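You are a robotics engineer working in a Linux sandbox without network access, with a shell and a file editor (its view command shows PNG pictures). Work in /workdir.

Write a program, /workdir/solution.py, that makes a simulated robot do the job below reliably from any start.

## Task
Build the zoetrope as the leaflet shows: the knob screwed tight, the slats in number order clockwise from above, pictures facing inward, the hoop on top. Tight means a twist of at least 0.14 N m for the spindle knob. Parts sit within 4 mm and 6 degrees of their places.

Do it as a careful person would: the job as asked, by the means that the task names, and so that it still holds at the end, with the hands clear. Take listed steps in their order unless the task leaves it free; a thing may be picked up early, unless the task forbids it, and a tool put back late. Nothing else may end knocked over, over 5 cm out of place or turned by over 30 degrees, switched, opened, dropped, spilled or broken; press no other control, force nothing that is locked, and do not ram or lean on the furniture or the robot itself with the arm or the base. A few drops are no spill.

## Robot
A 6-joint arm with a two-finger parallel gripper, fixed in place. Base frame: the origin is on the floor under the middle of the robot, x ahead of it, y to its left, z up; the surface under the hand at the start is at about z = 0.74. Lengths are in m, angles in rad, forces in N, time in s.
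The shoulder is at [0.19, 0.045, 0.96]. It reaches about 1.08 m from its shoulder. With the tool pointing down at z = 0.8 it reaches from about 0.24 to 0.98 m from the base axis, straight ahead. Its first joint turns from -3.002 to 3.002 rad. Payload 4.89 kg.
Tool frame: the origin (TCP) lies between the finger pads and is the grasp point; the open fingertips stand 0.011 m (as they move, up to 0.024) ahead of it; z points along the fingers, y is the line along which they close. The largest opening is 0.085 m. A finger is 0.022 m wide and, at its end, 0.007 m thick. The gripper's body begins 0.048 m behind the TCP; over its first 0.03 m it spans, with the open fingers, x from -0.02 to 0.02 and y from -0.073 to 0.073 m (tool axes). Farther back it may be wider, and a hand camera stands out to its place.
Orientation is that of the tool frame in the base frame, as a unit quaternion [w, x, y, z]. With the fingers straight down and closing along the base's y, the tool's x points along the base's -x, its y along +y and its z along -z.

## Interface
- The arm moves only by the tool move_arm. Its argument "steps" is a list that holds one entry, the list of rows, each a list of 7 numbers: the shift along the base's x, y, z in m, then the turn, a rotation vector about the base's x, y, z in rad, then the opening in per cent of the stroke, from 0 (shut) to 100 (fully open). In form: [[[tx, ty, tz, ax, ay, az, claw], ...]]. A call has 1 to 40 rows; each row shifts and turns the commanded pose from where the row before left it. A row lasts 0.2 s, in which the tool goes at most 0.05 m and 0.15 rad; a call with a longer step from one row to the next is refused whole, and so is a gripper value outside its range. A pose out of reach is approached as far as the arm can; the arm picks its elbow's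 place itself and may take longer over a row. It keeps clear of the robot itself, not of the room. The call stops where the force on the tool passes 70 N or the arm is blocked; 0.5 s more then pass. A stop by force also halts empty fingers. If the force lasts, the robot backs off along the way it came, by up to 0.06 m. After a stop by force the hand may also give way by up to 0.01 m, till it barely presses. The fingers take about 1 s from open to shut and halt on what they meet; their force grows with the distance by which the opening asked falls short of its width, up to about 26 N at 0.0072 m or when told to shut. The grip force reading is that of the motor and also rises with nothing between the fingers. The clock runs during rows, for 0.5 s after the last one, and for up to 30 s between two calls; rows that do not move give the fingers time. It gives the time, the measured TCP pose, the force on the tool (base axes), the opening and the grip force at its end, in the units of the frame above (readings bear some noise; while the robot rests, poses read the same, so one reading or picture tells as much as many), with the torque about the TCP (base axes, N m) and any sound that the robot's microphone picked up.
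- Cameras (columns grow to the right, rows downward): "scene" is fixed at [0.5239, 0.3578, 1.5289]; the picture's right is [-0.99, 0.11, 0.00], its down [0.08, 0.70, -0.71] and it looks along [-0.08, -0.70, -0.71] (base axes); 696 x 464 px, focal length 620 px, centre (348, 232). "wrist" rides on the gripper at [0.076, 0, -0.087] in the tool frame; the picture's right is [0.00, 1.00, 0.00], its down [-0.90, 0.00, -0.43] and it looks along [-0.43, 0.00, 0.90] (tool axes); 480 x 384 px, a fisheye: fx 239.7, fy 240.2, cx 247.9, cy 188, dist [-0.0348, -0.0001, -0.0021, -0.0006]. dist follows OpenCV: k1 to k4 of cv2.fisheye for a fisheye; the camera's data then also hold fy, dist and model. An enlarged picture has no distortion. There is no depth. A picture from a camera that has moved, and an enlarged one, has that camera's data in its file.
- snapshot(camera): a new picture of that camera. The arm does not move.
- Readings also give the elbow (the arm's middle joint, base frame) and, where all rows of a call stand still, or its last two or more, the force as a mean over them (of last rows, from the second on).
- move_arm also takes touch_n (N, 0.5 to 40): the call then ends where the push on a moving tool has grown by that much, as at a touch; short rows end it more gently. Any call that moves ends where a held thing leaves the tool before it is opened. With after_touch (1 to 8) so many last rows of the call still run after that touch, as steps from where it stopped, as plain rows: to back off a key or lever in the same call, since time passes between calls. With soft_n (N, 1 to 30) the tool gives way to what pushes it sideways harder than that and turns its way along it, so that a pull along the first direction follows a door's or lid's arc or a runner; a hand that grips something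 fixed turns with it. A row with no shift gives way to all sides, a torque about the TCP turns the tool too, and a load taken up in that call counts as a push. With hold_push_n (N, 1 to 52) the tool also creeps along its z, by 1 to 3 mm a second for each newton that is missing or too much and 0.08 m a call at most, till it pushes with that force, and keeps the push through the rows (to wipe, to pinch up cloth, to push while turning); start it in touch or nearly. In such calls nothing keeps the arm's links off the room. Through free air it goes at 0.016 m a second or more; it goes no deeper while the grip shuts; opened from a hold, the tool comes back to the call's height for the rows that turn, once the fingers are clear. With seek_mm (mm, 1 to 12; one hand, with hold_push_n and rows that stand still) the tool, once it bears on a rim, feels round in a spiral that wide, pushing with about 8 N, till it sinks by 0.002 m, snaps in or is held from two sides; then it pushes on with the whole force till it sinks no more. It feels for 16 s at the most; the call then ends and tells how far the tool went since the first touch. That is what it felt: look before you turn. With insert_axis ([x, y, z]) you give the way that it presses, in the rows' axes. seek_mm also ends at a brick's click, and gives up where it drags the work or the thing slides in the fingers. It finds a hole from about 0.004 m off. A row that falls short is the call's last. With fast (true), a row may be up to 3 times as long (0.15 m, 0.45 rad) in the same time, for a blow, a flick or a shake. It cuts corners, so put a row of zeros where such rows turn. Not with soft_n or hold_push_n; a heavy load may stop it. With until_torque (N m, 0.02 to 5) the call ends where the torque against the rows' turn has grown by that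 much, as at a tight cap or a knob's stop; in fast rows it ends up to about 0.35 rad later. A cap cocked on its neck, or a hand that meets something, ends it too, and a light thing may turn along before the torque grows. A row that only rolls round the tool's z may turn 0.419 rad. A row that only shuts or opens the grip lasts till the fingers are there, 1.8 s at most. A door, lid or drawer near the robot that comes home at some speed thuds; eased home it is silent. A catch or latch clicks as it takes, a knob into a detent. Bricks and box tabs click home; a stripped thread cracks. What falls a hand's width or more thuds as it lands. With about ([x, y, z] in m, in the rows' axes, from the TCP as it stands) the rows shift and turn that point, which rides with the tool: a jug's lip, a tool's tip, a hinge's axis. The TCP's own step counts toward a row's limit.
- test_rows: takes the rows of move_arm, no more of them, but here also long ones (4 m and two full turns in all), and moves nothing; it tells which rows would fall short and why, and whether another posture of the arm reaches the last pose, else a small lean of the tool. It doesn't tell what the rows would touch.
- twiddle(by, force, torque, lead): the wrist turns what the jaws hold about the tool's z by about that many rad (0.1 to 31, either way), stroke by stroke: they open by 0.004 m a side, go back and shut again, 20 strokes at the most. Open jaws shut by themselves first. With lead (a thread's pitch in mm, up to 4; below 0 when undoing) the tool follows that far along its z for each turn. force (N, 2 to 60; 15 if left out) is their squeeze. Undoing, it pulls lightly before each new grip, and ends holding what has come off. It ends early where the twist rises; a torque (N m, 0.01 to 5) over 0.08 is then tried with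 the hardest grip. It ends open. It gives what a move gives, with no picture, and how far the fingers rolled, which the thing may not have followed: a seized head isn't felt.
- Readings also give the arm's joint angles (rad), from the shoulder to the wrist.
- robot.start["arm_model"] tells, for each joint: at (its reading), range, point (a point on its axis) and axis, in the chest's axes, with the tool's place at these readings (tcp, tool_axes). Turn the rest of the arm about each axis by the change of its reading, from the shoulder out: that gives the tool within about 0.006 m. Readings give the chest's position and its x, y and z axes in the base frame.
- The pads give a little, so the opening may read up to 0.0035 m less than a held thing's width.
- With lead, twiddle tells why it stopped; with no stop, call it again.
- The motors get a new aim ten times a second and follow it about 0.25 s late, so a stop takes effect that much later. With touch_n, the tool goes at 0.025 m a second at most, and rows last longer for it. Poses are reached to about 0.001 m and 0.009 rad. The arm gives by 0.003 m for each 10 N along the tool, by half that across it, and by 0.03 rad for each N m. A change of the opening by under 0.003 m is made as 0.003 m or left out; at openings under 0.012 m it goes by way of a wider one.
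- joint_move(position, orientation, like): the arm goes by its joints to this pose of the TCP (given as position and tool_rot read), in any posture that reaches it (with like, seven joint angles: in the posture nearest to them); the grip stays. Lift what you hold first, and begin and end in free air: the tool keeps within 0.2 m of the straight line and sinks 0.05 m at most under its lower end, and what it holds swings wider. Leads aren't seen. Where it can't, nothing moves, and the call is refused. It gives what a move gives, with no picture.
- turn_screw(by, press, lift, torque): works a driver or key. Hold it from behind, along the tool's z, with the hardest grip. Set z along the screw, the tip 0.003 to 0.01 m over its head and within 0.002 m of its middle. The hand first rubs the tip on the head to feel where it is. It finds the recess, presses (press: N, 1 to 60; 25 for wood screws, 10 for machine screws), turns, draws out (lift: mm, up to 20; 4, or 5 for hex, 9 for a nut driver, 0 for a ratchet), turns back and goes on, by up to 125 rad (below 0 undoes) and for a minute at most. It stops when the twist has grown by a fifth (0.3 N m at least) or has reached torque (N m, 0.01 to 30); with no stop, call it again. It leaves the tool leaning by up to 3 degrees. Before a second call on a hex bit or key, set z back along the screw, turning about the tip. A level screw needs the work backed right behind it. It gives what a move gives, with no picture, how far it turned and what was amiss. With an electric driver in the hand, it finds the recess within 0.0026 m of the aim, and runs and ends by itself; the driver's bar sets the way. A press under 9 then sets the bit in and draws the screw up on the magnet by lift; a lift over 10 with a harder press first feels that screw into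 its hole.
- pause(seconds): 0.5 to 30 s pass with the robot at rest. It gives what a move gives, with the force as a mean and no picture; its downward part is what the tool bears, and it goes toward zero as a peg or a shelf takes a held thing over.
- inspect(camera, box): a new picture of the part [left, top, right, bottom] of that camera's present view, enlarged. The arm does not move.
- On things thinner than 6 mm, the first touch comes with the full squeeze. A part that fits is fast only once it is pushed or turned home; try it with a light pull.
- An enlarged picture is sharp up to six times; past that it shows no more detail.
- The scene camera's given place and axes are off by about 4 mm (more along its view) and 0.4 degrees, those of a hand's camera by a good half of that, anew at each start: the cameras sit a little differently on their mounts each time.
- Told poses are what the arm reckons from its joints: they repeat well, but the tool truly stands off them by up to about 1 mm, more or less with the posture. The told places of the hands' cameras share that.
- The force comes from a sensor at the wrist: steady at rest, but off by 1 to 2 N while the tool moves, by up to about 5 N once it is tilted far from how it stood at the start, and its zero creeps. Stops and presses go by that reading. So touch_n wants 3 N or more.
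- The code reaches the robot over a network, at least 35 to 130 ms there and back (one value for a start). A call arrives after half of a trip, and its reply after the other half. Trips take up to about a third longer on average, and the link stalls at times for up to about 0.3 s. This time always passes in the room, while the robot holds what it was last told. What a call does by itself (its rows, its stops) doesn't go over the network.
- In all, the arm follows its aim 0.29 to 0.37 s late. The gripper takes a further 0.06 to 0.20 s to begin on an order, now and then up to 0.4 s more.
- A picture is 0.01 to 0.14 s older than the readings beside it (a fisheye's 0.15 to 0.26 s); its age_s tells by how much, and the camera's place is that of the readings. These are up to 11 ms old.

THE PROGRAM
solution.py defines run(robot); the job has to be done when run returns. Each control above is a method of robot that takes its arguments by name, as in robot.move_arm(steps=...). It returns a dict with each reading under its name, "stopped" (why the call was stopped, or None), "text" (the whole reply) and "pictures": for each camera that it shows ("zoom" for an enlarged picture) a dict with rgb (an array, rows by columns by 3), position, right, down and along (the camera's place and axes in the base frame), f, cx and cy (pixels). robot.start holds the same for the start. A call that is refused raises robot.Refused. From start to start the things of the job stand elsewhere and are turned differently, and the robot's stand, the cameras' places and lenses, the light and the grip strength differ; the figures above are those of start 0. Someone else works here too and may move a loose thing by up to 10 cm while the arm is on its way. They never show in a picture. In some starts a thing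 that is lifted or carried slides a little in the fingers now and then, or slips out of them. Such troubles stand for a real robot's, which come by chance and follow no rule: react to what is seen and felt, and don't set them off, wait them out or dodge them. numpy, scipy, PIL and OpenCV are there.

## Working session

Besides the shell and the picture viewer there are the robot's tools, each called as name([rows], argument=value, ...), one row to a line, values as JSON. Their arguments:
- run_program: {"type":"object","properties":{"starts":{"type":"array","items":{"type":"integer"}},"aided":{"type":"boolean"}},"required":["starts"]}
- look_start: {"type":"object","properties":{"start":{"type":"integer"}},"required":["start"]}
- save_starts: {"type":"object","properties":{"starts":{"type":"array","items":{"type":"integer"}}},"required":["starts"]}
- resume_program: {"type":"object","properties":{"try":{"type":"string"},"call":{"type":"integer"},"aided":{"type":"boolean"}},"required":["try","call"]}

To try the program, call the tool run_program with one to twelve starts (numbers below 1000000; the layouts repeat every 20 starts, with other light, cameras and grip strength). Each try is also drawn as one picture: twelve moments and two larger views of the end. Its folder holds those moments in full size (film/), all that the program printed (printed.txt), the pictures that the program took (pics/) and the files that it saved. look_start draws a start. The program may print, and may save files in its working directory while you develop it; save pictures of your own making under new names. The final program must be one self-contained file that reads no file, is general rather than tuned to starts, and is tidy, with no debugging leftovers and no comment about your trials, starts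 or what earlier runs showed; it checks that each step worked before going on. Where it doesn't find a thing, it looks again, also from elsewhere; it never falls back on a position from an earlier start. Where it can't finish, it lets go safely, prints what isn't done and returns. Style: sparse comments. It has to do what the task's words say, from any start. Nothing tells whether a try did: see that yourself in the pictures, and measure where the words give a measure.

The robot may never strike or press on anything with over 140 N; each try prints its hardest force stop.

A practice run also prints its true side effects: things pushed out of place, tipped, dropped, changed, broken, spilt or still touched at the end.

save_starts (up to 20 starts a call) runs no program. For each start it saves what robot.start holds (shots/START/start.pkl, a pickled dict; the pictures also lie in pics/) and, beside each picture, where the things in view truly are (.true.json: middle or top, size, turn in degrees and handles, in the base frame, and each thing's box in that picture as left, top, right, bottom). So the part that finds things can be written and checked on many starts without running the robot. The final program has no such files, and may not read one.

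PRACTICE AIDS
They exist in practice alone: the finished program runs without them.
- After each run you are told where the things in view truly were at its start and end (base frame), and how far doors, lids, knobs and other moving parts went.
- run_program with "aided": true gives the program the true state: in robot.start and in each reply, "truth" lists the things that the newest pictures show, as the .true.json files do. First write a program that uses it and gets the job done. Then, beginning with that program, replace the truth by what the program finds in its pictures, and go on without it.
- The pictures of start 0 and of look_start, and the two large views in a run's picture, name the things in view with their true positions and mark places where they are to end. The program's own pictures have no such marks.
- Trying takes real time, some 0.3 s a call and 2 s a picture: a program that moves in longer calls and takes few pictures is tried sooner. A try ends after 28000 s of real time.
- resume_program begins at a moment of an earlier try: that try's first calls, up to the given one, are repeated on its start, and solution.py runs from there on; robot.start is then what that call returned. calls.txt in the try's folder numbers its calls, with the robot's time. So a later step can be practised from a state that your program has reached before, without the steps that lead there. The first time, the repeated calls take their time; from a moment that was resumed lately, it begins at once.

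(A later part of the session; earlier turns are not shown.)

```bash
cd /workdir; cat build.sh; cat src/x.py; wc -l src/*.py; cat src/core.py
```

```text
#!/bin/bash
# ./build.sh final | ./build.sh [steps-expr [state.pkl]]
cd /workdir
if [ "$1" = final ]; then cat src/core.py src/vision.py src/job.py | grep -v '#DEV' > solution.py
else
 cat src/core.py src/vision.py src/job.py src/dev.py $EXTRA > solution.py
 echo "STEPS=${1:-range(99)}" >> solution.py
 if [ -n "$2" ]; then echo "STATE='$(base64 -w0 $2)'" >> solution.py; else echo "STATE=None" >> solution.py; fi
fi
python3 -m py_compile solution.py && wc -l solution.py
NO_TWIDDLE=True
   278 src/core.py
    31 src/dev.py
    24 src/e1.py
    32 src/e2.py
    18 src/e3.py
    38 src/e4.py
    53 src/e5.py
    38 src/e6.py
     7 src/e7.py
    25 src/e8.py
    13 src/e9.py
    46 src/explib.py
   967 src/job.py
    37 src/vis0.py
   582 src/vision.py
     1 src/x.py
    31 src/x_drop.py
    23 src/x_drop2.py
    20 src/x_hoop.py
  2264 total
"""Builds the zoetrope: stacks the spindle, tightens the knob, sets the slats, lays the hoop on."""
from collections import namedtuple
from functools import partial
from itertools import product

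import cv2
import numpy as np
from scipy.optimize import linear_sum_assignment
from scipy.spatial.transform import Rotation

UP = np.array([0.0, 0.0, 1.0])
TABLE = 0.74
MAT = TABLE + 0.008

# face and hole: the radii of a ring's upper edges; upper and lower: its edges' heights from its middle;
# depth: how far past its middle the fingertips go; enough: the share of its outline that shows it on the spindle.
Kind = namedtuple("Kind", "name radius height face hole upper lower depth enough")
COLUMN = Kind("wooden column", 0.016, 0.030, 0.0160, 0.0055, 0.0144, -0.0131, 0.0, 0.45)
COLLAR = Kind("brass collar", 0.012, 0.008, 0.01143, 0.0061, 0.0040, -0.0036, 0.003, 0.5)
BEARING = Kind("ball bearing", 0.014, 0.009, 0.01344, 0.0061, 0.0045, -0.0024, 0.0035, 0.6)
KNOB = Kind("knob", 0.014, 0.015, 0.0133, 0.0043, 0.0075, -0.0033, 0.002, 0.4)
BASE_RADIUS, BASE_RIM, SHOULDER, SPINDLE_TIP = 0.070, 0.7457, 0.842, 0.8587
DRUM_RADIUS, DRUM_THICK, HUB_RADIUS, DRUM_FACE = 0.087, 0.016, 0.016, 0.8205
SLOT_CIRCLE, SLOT_LONG, SLOT_WIDE, SLOT_DEEP = 0.074, 0.0346, 0.0043, 0.0118
SLAT = np.array([0.034, 0.004, 0.090])
SLAT_TOP = DRUM_FACE - SLOT_DEEP + SLAT[2]
RACK_TOP, RACK_SLOT = 0.761, (0.0354, 0.005)
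FLOORS = TABLE, MAT, RACK_TOP, DRUM_FACE
HOOP_OUTER, HOOP_INNER, HOOP_HEIGHT, HOOP_LID = 0.0872, 0.066, 0.014, 0.006

STROKE = 0.085
WRIST_RANGE = 2.98
CAMERA_AT = np.array([0.0758, 0.0, -0.0859])
CAMERA_AXES = np.array([[0, 1, 0], [-0.90236, 0, -0.43098], [-0.43098, 0, 0.90236]]).T
CLEAR_OF_FINGERS = 0.08
FISHEYE = dict(f=240.0, cx=247.9, cy=188.0, dist=[-0.0348, -0.0001, -0.0021, -0.0006])


class Trouble(Exception):
    """A step that could not be done."""


def unit(v):
    v = np.asarray(v, float)
    return v / np.maximum(np.linalg.norm(v, axis=-1, keepdims=True), 1e-12)


def wrap(a):
    return (a + np.pi) % (2 * np.pi) - np.pi


def heading(a):
    return np.stack([np.cos(a), np.sin(a), np.zeros_like(a)], -1)


def bearing_of(v):
    return float(np.arctan2(v[1], v[0]))


def at_height(p, z):
    return np.array([p[0], p[1], z])


def apart(p, q):
    return float(np.hypot(p[0] - q[0], p[1] - q[1]))


def turn(rotvec):
    return Rotation.from_rotvec(rotvec).as_matrix()


def rotvec_of(R):
    return Rotation.from_matrix(R).as_rotvec()


def swing(a, b):
    """The shortest rotation vector that takes the direction a to b."""
    axis = np.cross(a, b)
    return unit(axis) * np.arctan2(np.linalg.norm(axis), np.dot(a, b))


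def down(yaw, lean=0.0):
    """Fingers down, the camera looking along yaw; lean raises the camera's side."""
    R = np.column_stack([-heading(yaw), heading(yaw + np.pi / 2), -UP])
    return turn(R[:, 1] * lean) @ R


def yaw_and_tilt(R):
    tilt = swing(-UP, R[:, 2])
    return bearing_of(-(turn(-tilt) @ R)[:, 0]), tilt


def fingertip(width):
    """How far the fingertips stand ahead of the TCP at this opening."""
    return np.sqrt(0.05715 ** 2 - (width / 2 - 0.0051) ** 2) - 0.0327


class Arm:
    def __init__(self, robot):
        self.robot = robot
        self.read(robot.start)
        self.aim = self.p, self.R
        self.claw = float(np.clip(100 * self.width / STROKE, 0, 100))

    def read(self, reply):
        self.reply = reply
        self.p = np.array(reply["position"], float)
        self.R = Rotation.from_quat(np.roll(reply["tool_rot"], -1)).as_matrix()
        self.width = reply["gripper_width"]
        self.joints = reply["joint angles"]
        self.force = np.array(reply.get("mean force", reply["contact_force"]), float)

    @staticmethod
    def shoulder(p, R):
        wrist = p - 0.242 * R[:, 2] - [0.06, 0, 0]
        return bearing_of(wrist) - np.arcsin(min(1.0, 0.1326 / np.hypot(wrist[0], wrist[1])))

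    def link(self, p, R):
        """From the middle of the wrist toward the forearm's end."""
        return unit(np.cross(heading(self.shoulder(p, R) + np.pi / 2), R[:, 2]))

    def wrist(self, p, R):
        """The last joint's angle at this pose."""
        link = self.link(p, R)
        return float(np.arctan2(-link @ R[:, 1], link @ R[:, 0]))

    def rows(self, poses, step, swivel):
        """Rows through the poses, turning the way that the wrist's range allows."""
        (p0, R0), rows = self.aim, []
        roll0 = self.joints[-1] + wrap(self.wrist(p0, R0) - self.joints[-1])
        for p1, R1 in poses:
            (yaw0, tilt0), (yaw1, tilt1) = yaw_and_tilt(R0), yaw_and_tilt(R1)
            roll1 = self.wrist(p1, R1)
            sweep = self.shoulder(p1, R1) - self.shoulder(p0, R0) - (roll1 - roll0)
            sweep += wrap(yaw1 - yaw0 - sweep)
            bend = np.linalg.norm(tilt1 - tilt0)
            n = int(np.ceil(max(1, np.linalg.norm(p1 - p0) / step, (abs(sweep) + bend) / swivel, bend / 0.15)))
            for s in np.arange(1, n + 1) / n:
                R = turn(tilt0 + s * (tilt1 - tilt0)) @ down(yaw0 + s * sweep)
                rows.append([*((p1 - p0) / n).tolist(), *rotvec_of(R @ R0.T).tolist(), self.claw])
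                R0 = R
            p0, roll0 = p1, roll1
            rows += self.still(1) if n > 1 and p1 is not poses[-1][0] else []
        return rows

    def reaches(self, *poses):
        if any(abs(self.wrist(p, R)) > WRIST_RANGE for p, R in poses):
            return False
        rows = self.rows(poses, 0.12, 0.8)
        try:
            return "would fall short" not in self.robot.test_rows(steps=[rows])["text"]
        except self.robot.Refused:
            return False

    def send(self, rows, **options):
        """Runs the rows; False if they were stopped or fell short."""
        for i in range(0, len(rows), 40):
            self.read(self.robot.move_arm(steps=[rows[i:i + 40]], **options))
            p, R = self.aim
            for row in rows[i:i + 40]:
                p, R = p + row[:3], turn(row[3:6]) @ R
            self.aim = p, R
            if self.reply["stopped"] or "out of reach" in self.reply["text"]:
                self.aim = self.p, self.R
                return False
            if np.linalg.norm(self.p - p) > 0.002 and np.linalg.norm(self.force) < 4:
                note('ASTRAY', np.round((self.p - p) * 1e3, 1), options)  #DEV
                self.aim = self.p, self.R
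        return True

    def still(self, n):
        return [[0.0] * 6 + [self.claw]] * n

    def go(self, *poses, step=0.048, rest=False, opening=None):
        """Moves through the poses; with rest, the arm then stands still enough for a picture."""
        if opening is not None:
            self.claw = float(np.clip(100 * opening / STROKE, 0, 100))
        rows = self.rows(poses, step, 0.36)
        fast = any(np.linalg.norm(r[:3]) > 0.0495 or np.linalg.norm(r[3:6]) > 0.148 for r in rows)
        if not self.send(rows + self.still(rest * (4 if fast else 2)), **({"fast": True} if fast else {})):
            return False
        return np.allclose(self.aim[0], poses[-1][0]) or self.send(self.rows(poses[-1:], 0.02, 0.1) + self.still(2 * rest))

    def feel(self, p, R, force, step=0.005):
        """Moves gently toward the pose; False where it meets something on the way."""
        return self.send(self.rows([(p, R)], step, 0.1), touch_n=force)

    def seek(self, force, width):
        """Presses down and feels round for the way on."""
        self.read(self.robot.move_arm(steps=[self.still(5)], hold_push_n=force, seek_mm=width, insert_axis=[0, 0, -1]))
        self.aim = self.p, self.aim[1]

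    def grip(self, opening):
        self.claw = float(np.clip(100 * opening / STROKE, 0, 100))
        self.send(self.still(1))
        return self.width


def camera_axes(picture):
    u, _, vt = np.linalg.svd(np.column_stack([picture[k] for k in ("right", "down", "along")]))
    return u @ vt


class View:
    """An undistorted picture with its camera; fix corrects the camera's place on its mount."""

    def __init__(self, picture, fix=np.zeros(6)):
        self.image = cv2.GaussianBlur(np.asarray(picture["rgb"], np.float32), (0, 0), 0.8)
        self.f = picture["f"]
        self.centre = np.array([picture["cx"], picture["cy"]]) - 0.5
        self.told = np.array(picture["position"], float), camera_axes(picture)
        self.grains = {}
        self.correct(fix)

    def correct(self, fix):
        p, axes = self.told
        self.p, self.axes = p + axes @ fix[:3], axes @ turn(fix[3:])

    def pixel(self, points):
        q = (points - self.p) @ self.axes
        return self.centre + self.f * q[..., :2] / np.maximum(q[..., 2:], 1e-3)

    def onto(self, point, z):
        """Where the line of sight through the point meets the height z."""
        return self.p + (point - self.p) * (z - self.p[2]) / (point[2] - self.p[2])

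    def grain(self, blur):
        """The direction of the edges, as a vector of twice their normal's angle."""
        if blur not in self.grains:
            light = np.log(self.image + 25)
            gx, gy = (cv2.Sobel(light, -1, *d, scale=1 / 8) for d in ((1, 0), (0, 1)))
            xx, yy, xy = (gx * gx).mean(-1), (gy * gy).mean(-1), (gx * gy).mean(-1)
            field = np.dstack([xx - yy, 2 * xy]) / (xx + yy + 0.025 ** 2)[..., None]
            self.grains[blur] = cv2.GaussianBlur(field, (0, 0), blur)
        return self.grains[blur]

    def inside(self, pixels, margin=1):
        size = np.array(self.image.shape[1::-1])
        return np.all((pixels >= margin) & (pixels <= size - 1 - margin), -1)

    def sample(self, pixels, image=None):
        image = self.image if image is None else image
        grid = np.asarray(pixels, np.float32)
        flat = np.clip(grid.reshape(-1, grid.shape[-2], 2), -1e4, 1e4)
        out = cv2.remap(image, flat, None, cv2.INTER_LINEAR, borderMode=cv2.BORDER_REPLICATE)
        return out.reshape(grid.shape[:-1] + image.shape[2:])

    def plan(self, centre, half, res):
        """The picture laid on a level plane: colours, where they are valid, and the points."""
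        g = np.arange(-half, half + res / 2, res)
        points = centre + np.stack([*np.meshgrid(g, g), np.zeros((len(g), len(g)))], -1)
        pixels = self.pixel(points)
        return self.sample(pixels), self.inside(pixels), points


def fisheye_pixels(slopes):
    across = np.maximum(np.linalg.norm(slopes, axis=-1, keepdims=True), 1e-9)
    t = np.arctan(across)
    t = t * (1 + sum(k * t ** (2 * i + 2) for i, k in enumerate(FISHEYE["dist"])))
    return np.array([FISHEYE["cx"], FISHEYE["cy"]]) + FISHEYE["f"] * t * slopes / across


def around(centre, radius):
    return centre + radius * heading(np.arange(8) * np.pi / 4)


def hand_picture(arm, points):
    """An enlarged picture of the hand camera that takes in these points."""
    q = ((points - arm.p) @ arm.R - CAMERA_AT) @ CAMERA_AXES
    slopes = np.clip(q[:, :2] / np.maximum(q[:, 2:], 0.01), [-1.5, -0.95], [1.5, 0.9])
    middle, half = (slopes.max(0) + slopes.min(0)) / 2, max(np.ptp(slopes, axis=0).max() / 2, 0.17)
    grid = np.stack(np.meshgrid(*[np.linspace(-half, half, 5)] * 2), -1)
    px = fisheye_pixels(middle + grid)
    box = np.clip([px[:, 0, 0].max(), px[0, :, 1].max(), px[:, -1, 0].min(), px[-1, :, 1].min()], 0, [480, 384] * 2)
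    picture = arm.robot.inspect(camera="wrist", box=[int(round(b)) for b in box])["pictures"]["zoom"]
    arm.R = camera_axes(picture) @ CAMERA_AXES.T
    note('pic', arm.p.tolist())  #DEV
    return dict(picture, position=arm.p + arm.R @ CAMERA_AT)
```

```bash
cd /workdir; sed -n 1,480p src/job.py
```

```text
# Points on the hand, its camera and the wrist, in the tool frame.
HAND = np.array([[x, s * y, z] for s in (1, -1) for x, y, z in (
    (0, 0.025, 0.01), (0.015, 0.05, -0.02), (-0.015, 0.05, -0.02), (0.02, 0.073, -0.05), (-0.02, 0.073, -0.05), (-0.04, 0.02, -0.08),
    (0.07, 0.025, -0.06), (0.12, 0.025, -0.06), (0.04, 0.04, -0.18), (-0.04, 0.04, -0.18), (0.06, 0.04, -0.26), (-0.06, 0.04, -0.26))])
SURVEY, OVER_ALL, OVER_SLATS, OVER_SPINDLE, CLOSE_UP = 1.15, 1.06, 1.01, 0.95, 0.87
MOST_LEAN = 1.15
KNOB_START, KNOB_TIGHT, TWIST = 0.8505, 0.843, 0.2
NUDGES = 0.001 * np.array([(0, 0), (0, 0), (0, 0.6), (0, -0.6), (1, 0), (-1, 0), (0, 1.2), (0, -1.2), (2, 0), (-2, 0)])

Spot = namedtuple("Spot", "place costs examined")


def known_spot(place, kind):
    return Spot(place, {k: 0 if k is kind else np.inf for k in LOOKS}, True)


class Job:
    def __init__(self, robot):
        self.robot, self.arm = robot, Arm(robot)
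        self.fix = np.zeros(6)
        self.base = self.drum = self.hoop = self.rack = self.side = self.spare = self.grounds = None
        self.taken = self.held_width = self.yaw = None
        self.spots, self.tall = [], np.zeros((0, 3))
        self.places, self.strays, self.standing, self.unsure = {}, {}, set(), False

    # Moving and looking

    def things(self):
        """What stands about, as upright cylinders: x, y, radius and top."""
        things = [[*spot.place[:2], 0.02, 0.78] for spot in self.spots] + [[*point[:2], 0.03, 1.02] for point in self.tall]
        things += [[*self.base[:2], 0.025, SPINDLE_TIP + 0.01], [*self.drum[:2], DRUM_RADIUS + 0.012, self.drum[2] + 0.005]]
        things += [[*slot_place(self.drum, self.yaw, k)[0][:2], 0.027, SLAT_TOP + 0.01] for k in self.standing]
        if self.rack:
            things += [[*rack_place(*self.rack, i)[:2], 0.03, RACK_TOP + 0.088 * (i in self.places.values())] for i in range(12)]
            things += [[*point[:2], 0.016, MAT + 0.02] for point in circle(self.hoop, 0.077, n=24)[0]]
        return np.array(things)

    def crowding(self, p, R):
        """How deep the hand and the wrist would be in the things that stand about, or in the table."""
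        things = np.vstack([self.things(), [0, 0, 9, MAT + 0.005]])
        points = np.vstack([p + HAND @ R.T, p - 0.242 * R[:, 2] + 0.1 * self.arm.link(p, R) - 0.07 * UP])[:, None]
        inside = things[:, 2] - np.linalg.norm(points[..., :2] - things[:, :2], axis=-1)
        return np.clip(np.minimum(inside, things[:, 3] - points[..., 2]), 0, 0.03).max(1).sum() / 0.03

    def move(self, *poses, **options):
        if not self.arm.go(*poses, **options):
            raise Trouble(self.arm.reply["stopped"] or "the arm fell short")

    def route(self, p, R, height):
        """Up, across and down to the pose, round the robot's body if need be; None if there is no way."""
        start, turned = self.arm.aim
        if any(self.crowding(at_height(start + s * (p - start), height), R) > 0.1 for s in np.linspace(0.1, 0.9, 9)):
            height = max(height, OVER_ALL if apart(start, p) > 0.05 else 0)
        first, last = at_height(start, max(start[2], height)), at_height(p, max(p[2], height))
        sweep = wrap(bearing_of(last) - bearing_of(first))

        def corner(share, like):
            back = turn((share - 1) * sweep * UP)
            return at_height(apart(like, [0, 0]) * heading(bearing_of(first) + share * sweep), max(first[2], last[2])), back @ R

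        for corners in ([], [corner(0.5, first), corner(1, first)], [corner(0, last), corner(0.5, last)]):
            poses = [(first, turned)] * int(first[2] > start[2]) + corners + [(last, R)] * int(last[2] > p[2]) + [(p, R)]
            if self.arm.reaches(*poses):
                return poses

    def can_approach(self, p, R, height):
        poses = self.route(p - 0.035 * R[:, 2], R, height)
        return bool(poses) and self.arm.reaches(*poses, (p, R))

    def travel(self, p, R, height=OVER_SPINDLE, **options):
        poses = self.route(p, R, height)
        if poses is None:
            raise Trouble("the arm finds no way there")
        self.move(*poses, **{"step": 0.048 if self.taken else 0.08, **options})

    def look(self, *points):
        return View(hand_picture(self.arm, np.vstack(points)), self.fix)

    def overlook(self, place, radius, height=SURVEY):
        """A picture of a place, from as nearly above it as the arm gets."""
        yaw = bearing_of(place)
        for shift in (0, 0.06, 0.12, 0.2, 0.3, 0.45):
            p = at_height(place + shift * unit(self.base - place), height)
            R = down(yaw, -np.arctan2(max(0, (place - p) @ heading(yaw)), height - place[2] + 0.1))
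            poses = self.route(p, R, OVER_SPINDLE)
            if poses:
                self.move(*poses, step=0.08, rest=True)
                return self.look(around(place, radius))
        raise Trouble("the arm cannot look there")

    def stereo(self, place, radius, height, yaws, back=0.0):
        """Pictures of a place, looking along the first two of these directions that the arm can take."""
        views = []
        for yaw in yaws:
            poses = self.route(at_height(place - back * heading(yaw), height), down(yaw), height)
            if poses:
                self.move(*poses, step=0.08, rest=True, opening=0.045)
                views.append(self.look(around(place, radius)))
            if len(views) == 2:
                return views
        raise Trouble("the arm cannot look there")

    def table_axes(self):
        """Along the table toward the drum floor's mat, and across it away from the robot."""
        out = unit(np.cross(self.side, UP))
        return unit(self.side * [1, 1, 0]), out * np.sign(out @ self.base)

    def tile(self, i, j):
        along, out = self.table_axes()
        return at_height(self.base + (0.03 + 0.33 * i) * along + (0.22 * j - 0.05) * out, MAT + 0.004)

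    def tiles(self, near):
        grid = [self.tile(i, j) for i in range(-1, 3) for j in range(-1, 3)]
        return sorted((p for p in grid if 0.3 < apart(p, [0, 0]) < 0.95), key=lambda p: apart(p, near))

    # Gripping

    def take(self, p, R, opening, width, height=OVER_SPINDLE, deeper=0.0):
        """Grips at the pose, or as much deeper as there is room, and lifts a little; gives the pose of the grip."""
        arm = self.arm
        self.travel(p - 0.035 * R[:, 2], R, height, opening=opening)
        if not arm.feel(p + deeper * R[:, 2], R, 5) and (p - arm.p) @ R[:, 2] > 0.003:
            note('met', np.round((arm.p - p) @ R * 1e3, 1), arm.force, arm.reply['wrist_torque'])  #DEV
            raise Trouble("the fingers met something")
        arm.grip(0)
        self.taken = p, R, opening
        note('grip', arm.width, np.round((arm.p - p) * 1e3, 1), np.round(arm.force, 1))  #DEV
        if abs(arm.width - width + 0.0005) > min(0.003, width / 2):
            raise Trouble("the fingers did not close on it as they should")
        self.held_width = arm.width
        gripped = arm.p, arm.R
        self.move((p + 0.02 * UP, R), step=0.007)
        return gripped

    def check_held(self):
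        if self.arm.width < max(0.002, self.held_width - 0.004):
            raise Trouble("it has left the fingers")

    def lower(self, p, R, slack):
        """Lowers what is held to the pose's height, feeling round for the way on where it is stopped."""
        arm = self.arm
        for _ in range(3):
            arm.feel(at_height(arm.aim[0], p[2]), R, 5)
            note('lower', np.round((arm.p - p) @ R * 1e3, 1), round(yaw_and_tilt(R)[0], 1))  #DEV
            self.check_held()
            if arm.p[2] > p[2] + slack:
                arm.seek(8, 4)
                note('seek', np.round((arm.p - p) @ R * 1e3, 1), np.round(arm.force, 1))  #DEV
                self.check_held()
            if arm.p[2] < p[2] + slack:
                return
        raise Trouble("it does not go home")

    def line_up(self, point, target, axes=np.eye(3), within=(0.0004, 0.0004)):
        """Makes up for the arm's small misses, till a point that rides with the tool stands over the target."""
        arm = self.arm
        for _ in range(4):
            error = (target - arm.p - arm.R @ point) * [1, 1, 0]
            if np.all(np.abs(error @ axes)[:2] <= within):
                return
            self.move((arm.aim[0] + error, arm.aim[1]), step=0.005)

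    def release(self, rise):
        arm = self.arm
        arm.grip(self.taken[2])
        self.taken = None
        self.move((arm.aim[0] + rise * UP, arm.aim[1]), step=0.02, rest=True)

    def let_go(self):
        """Puts what is still held back where it was, and lifts the hand clear."""
        arm = self.arm
        self.unsure = True
        if self.taken and arm.width > 0.002 and np.linalg.norm(arm.p - self.taken[0]) > 0.01:
            p, R, _ = self.taken
            poses = self.route(p + 0.02 * UP, R, OVER_ALL) or self.route(p + 0.02 * UP, R, OVER_SPINDLE)
            if poses and arm.go(*poses):
                arm.feel(p, R, 4)
        if self.taken:
            arm.grip(self.taken[2])
        self.taken = None
        arm.go((at_height(arm.p, max(arm.p[2], OVER_SPINDLE)), arm.R), step=0.03)

    # Finding things

    def find_large(self, view, near, half):
        """The base, the drum floor and the hoop, as far as this picture shows them."""
        bases = find_round(view, near, half, redness, [(BASE_RADIUS, 0.3)])
        hoops = find_round(view, near, half, redness, [(0.086, 0.3), (0.063, -0.3)])
        drums = [find_drum(view, at_height(p, MAT + DRUM_THICK), 0.02) for p in find_round(view, near, half, woodness, [(DRUM_RADIUS, 0.2)])[:6]]
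        return bases[:1], [drum[0] for drum in drums if drum[3] > 0.6][:1], hoops[:1]

    def get_bearings(self):
        arm, ahead = self.arm, np.array([0.35, -0.2, TABLE])
        found = self.find_large(View(self.robot.snapshot(camera="scene")["pictures"]["scene"]), ahead, 0.8)
        for way in (-0.2, -0.8, -1.4, 0.4):
            if all(found):
                break
            self.base = self.drum = at_height(0.5 * heading(way), TABLE)
            for view in (self.overlook(at_height(0.65 * heading(way), TABLE), 0.35),
                         View(self.robot.snapshot(camera="scene")["pictures"]["scene"])):
                found = [old or new for old, new in zip(found, self.find_large(view, ahead, 0.8))]
        if not all(found):
            raise Trouble("the base, the drum floor and the hoop are not all to be seen")
        self.base, self.drum, self.hoop = (f[0] for f in found)
        self.side = self.drum - self.base
        arm.claw = 50.0
        tiles = [self.tile(i, j) for i, j in ((0, 0), (0, 1), (1, 1), (1, 0))]
        views = [self.overlook(tile, 0.26) for tile in tiles]
        self.grounds = ground_tones(views[0], at_height(self.base, TABLE), views[-1], at_height(self.drum, MAT))
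        for tile, view in zip(tiles, views):
            self.survey(tile, view)
        self.calibrate()

    def sight_drum(self):
        """Finds the loose drum floor from close above: its middle, axis and a slot's direction."""
        axis = UP
        for tile in [None, self.drum] + self.tiles(self.drum):
            if tile is not None:
                view = self.overlook(tile, 0.26)
                drums = (find_fallen_drum(view, p) for p in find_round(view, tile, 0.3, woodness, [(DRUM_RADIUS, 0.2)])[:3])
                drum = next((drum for drum in drums if drum[3] > 0.55), None)
                if not drum:
                    continue
                self.drum, axis = drum[:2]
            *pose, share = find_drum(self.overlook(self.drum, 0.1, self.drum[2] + 0.13), self.drum, 0.016, axis)
            note('drum', np.round(pose[0], 4), np.round(pose[1], 3), round(share, 2))  #DEV
            if share > 0.6:
                self.drum = pose[0]
                return pose
        raise Trouble("the drum floor is not to be seen")

    def sight_base(self):
        """The middle of the base's rim, where it was or round about, and the picture that shows it, if one does."""
        for wide in (False, True):
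            for near in self.find_large(self.overlook(self.base, 0.26), self.base, 0.3)[0] if wide else [self.base]:
                view, rim = self.overlook(near, 0.095, OVER_SPINDLE), at_height(near, BASE_RIM)
                rim += search([view], lambda _: circle(rim, BASE_RADIUS), 0.02, 0.002)[1]
                rim, _, share = fit_circle([view], rim, UP, BASE_RADIUS, [0.005, 0.005, 0.008, FIXED, FIXED], (12, 6, 3, 2))
                note('base', np.round((rim - self.base) * 1e3, 1), round(share, 2))  #DEV
                if share > 0.5:
                    return rim, view
        return self.base, None

    def follow_base(self):
        """After trouble, allows that the base was moved, as long as the drum floor does not hide it."""
        if self.unsure and apart(self.base, self.drum) > 0.01:
            rim = self.sight_base()[0]
            if apart(rim, self.base) > 0.002:
                self.base = at_height(rim, BASE_RIM)

    def calibrate(self):
        """Finds how the hand camera sits on its mount, from the drum floor's slots and the base's rim."""
        self.fix = np.zeros(6)
        centre, _, yaw = self.sight_drum()
        views = []
        for side, height in ((0, 0.25), (1, 0.11), (0, 0.08), (-1, 0.11)):
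            way = bearing_of(centre) + 1.3 * side
            self.move((centre + height * UP - 0.07 * side * heading(way + np.pi / 2), down(way)), rest=True)
            views.append(self.look(around(centre, 0.1)))
        fix, centre, share = calibrate(views, centre, yaw)
        if share < 0.7:
            raise Trouble("the views of the drum floor do not agree")
        self.fix = fix
        rim, view = self.sight_base()
        if view is None:
            raise Trouble("the base is not to be seen")
        self.fix[:3] += CAMERA_AXES.T @ [0, 0, rim[2] - BASE_RIM]
        self.drum = centre + (BASE_RIM - rim[2]) * UP
        self.spare = at_height(centre, MAT)
        view.correct(self.fix)
        tip = at_height(rim, SPINDLE_TIP)
        tip += search([view], lambda _: circle(tip, 0.003, n=24), 0.001, 0.00025)[1]
        self.base = at_height((rim + tip) / 2, BASE_RIM)
        note('tip - rim', np.round((tip - rim)[:2] * 1e3, 2))  #DEV
        note('fix', np.round(self.fix, 5), self.base, self.drum, share)  #DEV

    def survey(self, place, view=None):
        """Notes the small things and the tall things round a place."""
        plan = Plan(view or self.overlook(place, 0.26), self.grounds, place, 0.34)
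        tall = [p for p in plan.bulky() if apart(p, self.base) > 0.11 and min(apart(p, self.drum), apart(p, self.hoop)) > 0.13]
        on_table = [p for p in tall if (p - self.base) @ self.table_axes()[1] > -0.1]
        self.tall = np.vstack([self.tall[plan.at(plan.valid, self.tall) == 0], *on_table])
        spots = [spot for spot in self.spots if not plan.at(plan.whole, spot.place)]
        for p, costs in plan.spots():
            same = [spot for spot in self.spots if spot.examined and apart(spot.place, p) < 0.012]
            if min(costs.values()) < 16 and apart(p, self.base) > 0.08 and apart(p, self.drum) > 0.09 \
                    and all(apart(p, point) > 0.025 for point in tall):
                spots.append(same[0] if same else Spot(p, costs, False))
        self.spots = spots
        note('spots', [(np.round(s.place[:2], 3).tolist(), np.minimum(99, np.round(list(s.costs.values()))).astype(int).tolist()) for s in self.spots], len(self.tall))  #DEV

    def survey_stand(self, kind):
        """Notes where this ring may have fallen onto the spindle, the base or the drum floor."""
        places = [self.base] * (kind is not KNOB)
        for middle in [self.base] + [self.drum] * (apart(self.base, self.drum) > 0.01):
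            view, shifts = self.overlook(middle, 0.12, 1.0), level_grid(0.096, 0.002)
            shifts = shifts[np.abs(np.linalg.norm(shifts, axis=1) - 0.06) < 0.036]
            centre = at_height(middle, self.floors(middle + [0.05, 0, 0])[0] + kind.height / 2)
            scores = np.max([agreement(view, ring_outline(kind, centre, axis, view.p), shifts, 0.002) for axis in [UP] + tilts(0.25, 4)], 0)
            note('stand', round(scores.max(), 2), shifts[scores.argmax()])  #DEV
            places.append(centre + shifts[scores.argmax()])
        self.spots += [known_spot(place, kind) for place in places]

    def floors(self, place):
        """The heights on which a ring may rest there."""
        if apart(place, self.base) < 0.005:
            return [SHOULDER]
        if apart(place, self.drum) < DRUM_RADIUS:
            return [self.drum[2]]
        return [BASE_RIM + 0.003, BASE_RIM + 0.008] if apart(place, self.base) < BASE_RADIUS else [TABLE, MAT]

    def examine(self, place):
        """Looks at a small thing from two sides: its kind, middle and axis, and the two views."""
        floors = self.floors(place)
        place = at_height(place, floors[-1] + 0.004)
        p = at_height(place, max(floors[0] + CLOSE_UP - TABLE, (SPINDLE_TIP + 0.045) * (apart(place, self.base) < 0.1)))
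        yaws = bearing_of(place) + 0.3 * np.arange(-9, 9)
        costs = np.array([self.crowding(p, down(yaw)) + 0.02 * abs(yaw - bearing_of(place)) for yaw in yaws])
        first = np.argmin(np.convolve(costs, np.ones(5), "valid"))
        self.travel(p, down(yaws[first]), opening=0.045, rest=True)
        views = [self.look(around(place, 0.055))]
        self.move((p, down(yaws[first + 4])), rest=True)
        views.append(self.look(around(place, 0.055)))
        for reach in (0.012, 0.028):
            fits = {kind: find_ring(views, kind, place, reach, floors) for kind in LOOKS}
            kind = max(fits, key=lambda k: fits[k][2])
            if fits[kind][2] > 0.6:
                break
        centre, axis, share = fits[kind]
        note('examine', np.round([f[2] for f in fits.values()], 2), np.round(centre, 4), np.round(axis, 2))  #DEV
        if axis[2] > np.cos(0.1):
            centre, axis = at_height(centre, min(floors, key=lambda z: abs(z + kind.height / 2 - centre[2])) + kind.height / 2), UP
        return kind if share > (0.4 if floors[0] == TABLE else 0.55) and centre[2] > floors[0] else None, centre, axis, views

    def find(self, kind):
        """Examines the likely spots; where the thing is at none, looks about afresh, and at last at the unlikely ones."""
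        near = min(self.spots, key=lambda spot: spot.costs[kind]).place if self.spots else self.drum
        surveys = [partial(self.survey, tile) for tile in [near] + self.tiles(near)]
        surveys.insert(2, partial(self.survey_stand, kind))
        for survey, doubt in [(None, 10)] + [(survey, 12) for survey in surveys] + [(None, np.inf)]:
            if survey:
                survey()
            for spot in sorted((spot for spot in self.spots if spot.costs[kind] < doubt), key=lambda spot: spot.costs[kind])[:6]:
                self.spots = [other for other in self.spots if other is not spot]
                found, centre, axis, views = self.examine(spot.place)
                if found is kind:
                    return centre, axis, views
                self.spots.append(known_spot(centre if found else spot.place, found))
        self.spots = []
        raise Trouble("it is not to be seen")

    # The spindle

    def choose_grasp(self, kind, centre, axis, views):
        """The pose that takes a ring most nearly along its axis with room for the fingers and the hand."""
        floor = centre[2] - rest_height(kind, axis)
        plans = [Plan(view, self.grounds, at_height(centre, floor + 0.004), 0.05, 0.001) for view in views]
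        odd = np.minimum(plans[0].odd, plans[1].odd)
        if axis[2] > 0.99 and floor < MAT - 0.004 and kind is not COLUMN:
            odd = np.maximum(odd, plans[0].mat * plans[1].mat)
        pads = np.array([[x, s * (kind.radius + y), 0] for s in (1, -1) for x in np.arange(-12, 13, 2) * 0.001 for y in np.arange(3, 16, 2) * 0.001])
        ends = [axis, -axis] if axis[2] < 0.3 else [axis]
        if axis[2] > 0.999:
            poses = [(axis, down(yaw, lean)) for yaw in np.arange(36) * np.pi / 18 for lean in (0, 0.45)]
        else:
            poses = [(end, down(bearing_of(axis) + flip, lean)) for end in ends for flip in (0, np.pi) for lean in np.arange(-0.55, 1.0, 0.05)]
        options = []
        for end, R in poses:
            lean, left = np.arcsin(R[2, 0]), np.arctan2(end @ R[:, 0], -end @ R[:, 2])
            depth = min(kind.depth if abs(left) < 0.3 else 0.005, (centre[2] - floor - 0.001 - 0.011 * abs(np.sin(lean))) / np.cos(lean))
            p = centre - (fingertip(2 * kind.radius) - depth) * R[:, 2]
            cost = 3 * self.crowding(p, R) + 20 * plans[0].at(odd, centre + pads @ R.T).mean() * (kind is not COLUMN or axis[2] < 0.9)
            if -0.7 < left < 1.2:
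                options.append((cost + 2 * abs(left) + 0.03 * abs(self.arm.wrist(p, R)), p, R, end))
        for cost, p, R, end in sorted(options, key=lambda o: o[0]):
            if self.can_approach(p, R, CLOSE_UP):
                note('grasp', round(cost, 2), 'yaw', round(yaw_and_tilt(R)[0], 2), 'lean', round(np.arcsin(R[2, 0]), 2), 'crowd', round(self.crowding(p, R), 2))  #DEV
                return p, R, end
        raise Trouble("there is no way to grip it")

    def over_spindle(self, grip, yaw, height):
        """The pose that holds a thing upright on the spindle's line; grip is its lowest middle and its axis in the tool frame."""
        R = down(yaw, np.arctan2(grip[1][0], -grip[1][2]))
        R = turn(swing(R @ grip[1], UP)) @ R
        return at_height(self.base, height) - R @ grip[0], R

    def carry_over(self, grip, height, seat):
        """Brings what is held over the spindle, turned the way that leaves the hand most room."""
        def cost(yaw):
            p, R = self.over_spindle(grip, yaw, seat)
            return self.crowding(p, R) + 0.2 * abs(self.arm.wrist(p, R)) + 0.1 * abs(self.arm.wrist(p, R) - self.arm.joints[-1])

        for yaw in sorted(np.arange(24) * np.pi / 12, key=cost):
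            p, R = self.over_spindle(grip, yaw, height)
            poses = self.route(p, R, p[2])
            if poses and self.arm.reaches(*poses, self.over_spindle(grip, yaw, seat)):
                self.move(*poses, rest=True)
                self.check_held()
                return yaw
        raise Trouble("the arm cannot bring it over the spindle")

    def in_hand(self, point, axis, pose=None):
        p, R = pose or (self.arm.p, self.arm.R)
        return (point - p) @ R, axis @ R

    def in_room(self, grip):
        return self.arm.p + self.arm.R @ grip[0], self.arm.R @ grip[1]

    def thread(self, grip, yaw, seat, slack):
        """Slides what is held down the spindle, as far as the palm lets it."""
        arm = self.arm
        self.move(self.over_spindle(grip, yaw, SPINDLE_TIP + 0.005))
        self.line_up(grip[0], self.base, within=(0.0007, 0.0007))
        if seat < SHOULDER and arm.feel(arm.aim[0] + (SHOULDER - SPINDLE_TIP) * UP, arm.aim[1], 5):
            self.line_up(grip[0], self.base)
        lean = np.arccos(-grip[1][2])
        room = min(0.075, 0.047 / np.cos(lean)) - grip[0] @ grip[1]
        self.lower(*self.over_spindle(grip, yaw, max(seat + 0.0005, SPINDLE_TIP - room)), slack)

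    def fetch_ring(self, kind, seat):
        """Takes a ring and slides it onto the spindle; the fingers still hold it."""
        centre, axis, views = self.find(kind)
        p, R, axis = self.choose_grasp(kind, centre, axis, views)
        self.spots.append(known_spot(centre, kind))
        gripped = self.take(p, R, 2 * kind.radius + 0.009, 2 * kind.radius, CLOSE_UP)
        foot, axis = self.in_hand(centre - kind.height / 2 * axis, axis, gripped)
        grip = foot * [1, 0, 1], unit(axis * [1, 0, 1])
        yaw = self.carry_over(grip, SPINDLE_TIP + 0.02, seat)
        foot, axis = self.in_room(grip)
        centre = foot + kind.height / 2 * axis
        view = self.look(around(centre, 0.035), around(at_height(self.base, SPINDLE_TIP), 0.01))
        centre, seen_axis, share = fit_held_ring(view, kind, centre, axis)
        note('in hand', np.round((self.in_hand(centre - kind.height / 2 * seen_axis, axis)[0] - grip[0]) * 1e3, 1), np.round(seen_axis @ self.arm.R - grip[1], 3), round(share, 2))  #DEV
        if share > 0.35:
            grip = self.in_hand(centre - kind.height / 2 * seen_axis, seen_axis)
        self.thread(grip, yaw, seat, 0.003 if kind is KNOB else 0.006)
        self.spots.pop()

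    def on_seat(self, kind, seat, slack=0.003):
        """The height of the ring's foot if it is seen on the spindle about there."""
        centre = at_height(self.base, seat + kind.height / 2)
        for side in (0, 1.5, -1.5):
            self.travel(at_height(self.base, SPINDLE_TIP + 0.045), down(bearing_of(self.base) + side), SPINDLE_TIP + 0.045, opening=0.04, rest=True)
            view = self.look(around(centre, 0.035))
            guesses = centre + np.outer(np.arange(0.003 - slack, slack - 0.002, 0.004), UP)
            seen, _, share = max((fit_upright_ring(view, kind, guess) for guess in guesses), key=lambda f: f[2])
            note('seat', np.round((seen - centre) * 1e3, 1), round(share, 2))  #DEV
            if share > kind.enough and abs(seen[2] - centre[2]) < slack:
                self.base = at_height(seen, BASE_RIM)
                return seen[2] - kind.height / 2

    def stack_ring(self, kind, seat):
        if self.unsure and self.on_seat(kind, seat):
            return
        self.follow_base()
        self.fetch_ring(kind, seat)
        self.release(SPINDLE_TIP + 0.045 - self.arm.p[2])
        if not self.on_seat(kind, seat):
            raise Trouble("it is not seen on its seat")

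    def drum_on_spindle(self):
        """The drum floor's middle, axis and a slot's direction if it is on its seat or caught on the spindle's shoulder."""
        self.travel(at_height(self.base, 0.96), down(bearing_of(self.base)), rest=True)
        view = self.look(around(at_height(self.base, DRUM_FACE), 0.11))
        for height in (DRUM_FACE, SHOULDER + DRUM_THICK):
            *pose, share = find_drum(view, at_height(self.base, height), 0.006)
            note('drum on', np.round((pose[0] - at_height(self.base, height)) * 1e3, 1), np.round(pose[1], 3), round(share, 2))  #DEV
            if share > 0.5:
                return pose

    def fetch_drum(self, centre, axis):
        R = turn(swing(UP, axis)) @ down(bearing_of(centre))
        gripped = self.take(centre + (0.0015 + fingertip(2 * HUB_RADIUS)) * axis, R, 2 * HUB_RADIUS + 0.012, 2 * HUB_RADIUS, CLOSE_UP)
        foot, axis = self.in_hand(centre - DRUM_THICK * axis, axis, gripped)
        grip, seat = (foot * [1, 0, 1], axis), DRUM_FACE - DRUM_THICK
        yaw = self.carry_over(grip, SPINDLE_TIP + 0.02, seat)
        foot, axis = self.in_room(grip)
        view = self.look(around(foot + DRUM_THICK * axis, 0.09))
```

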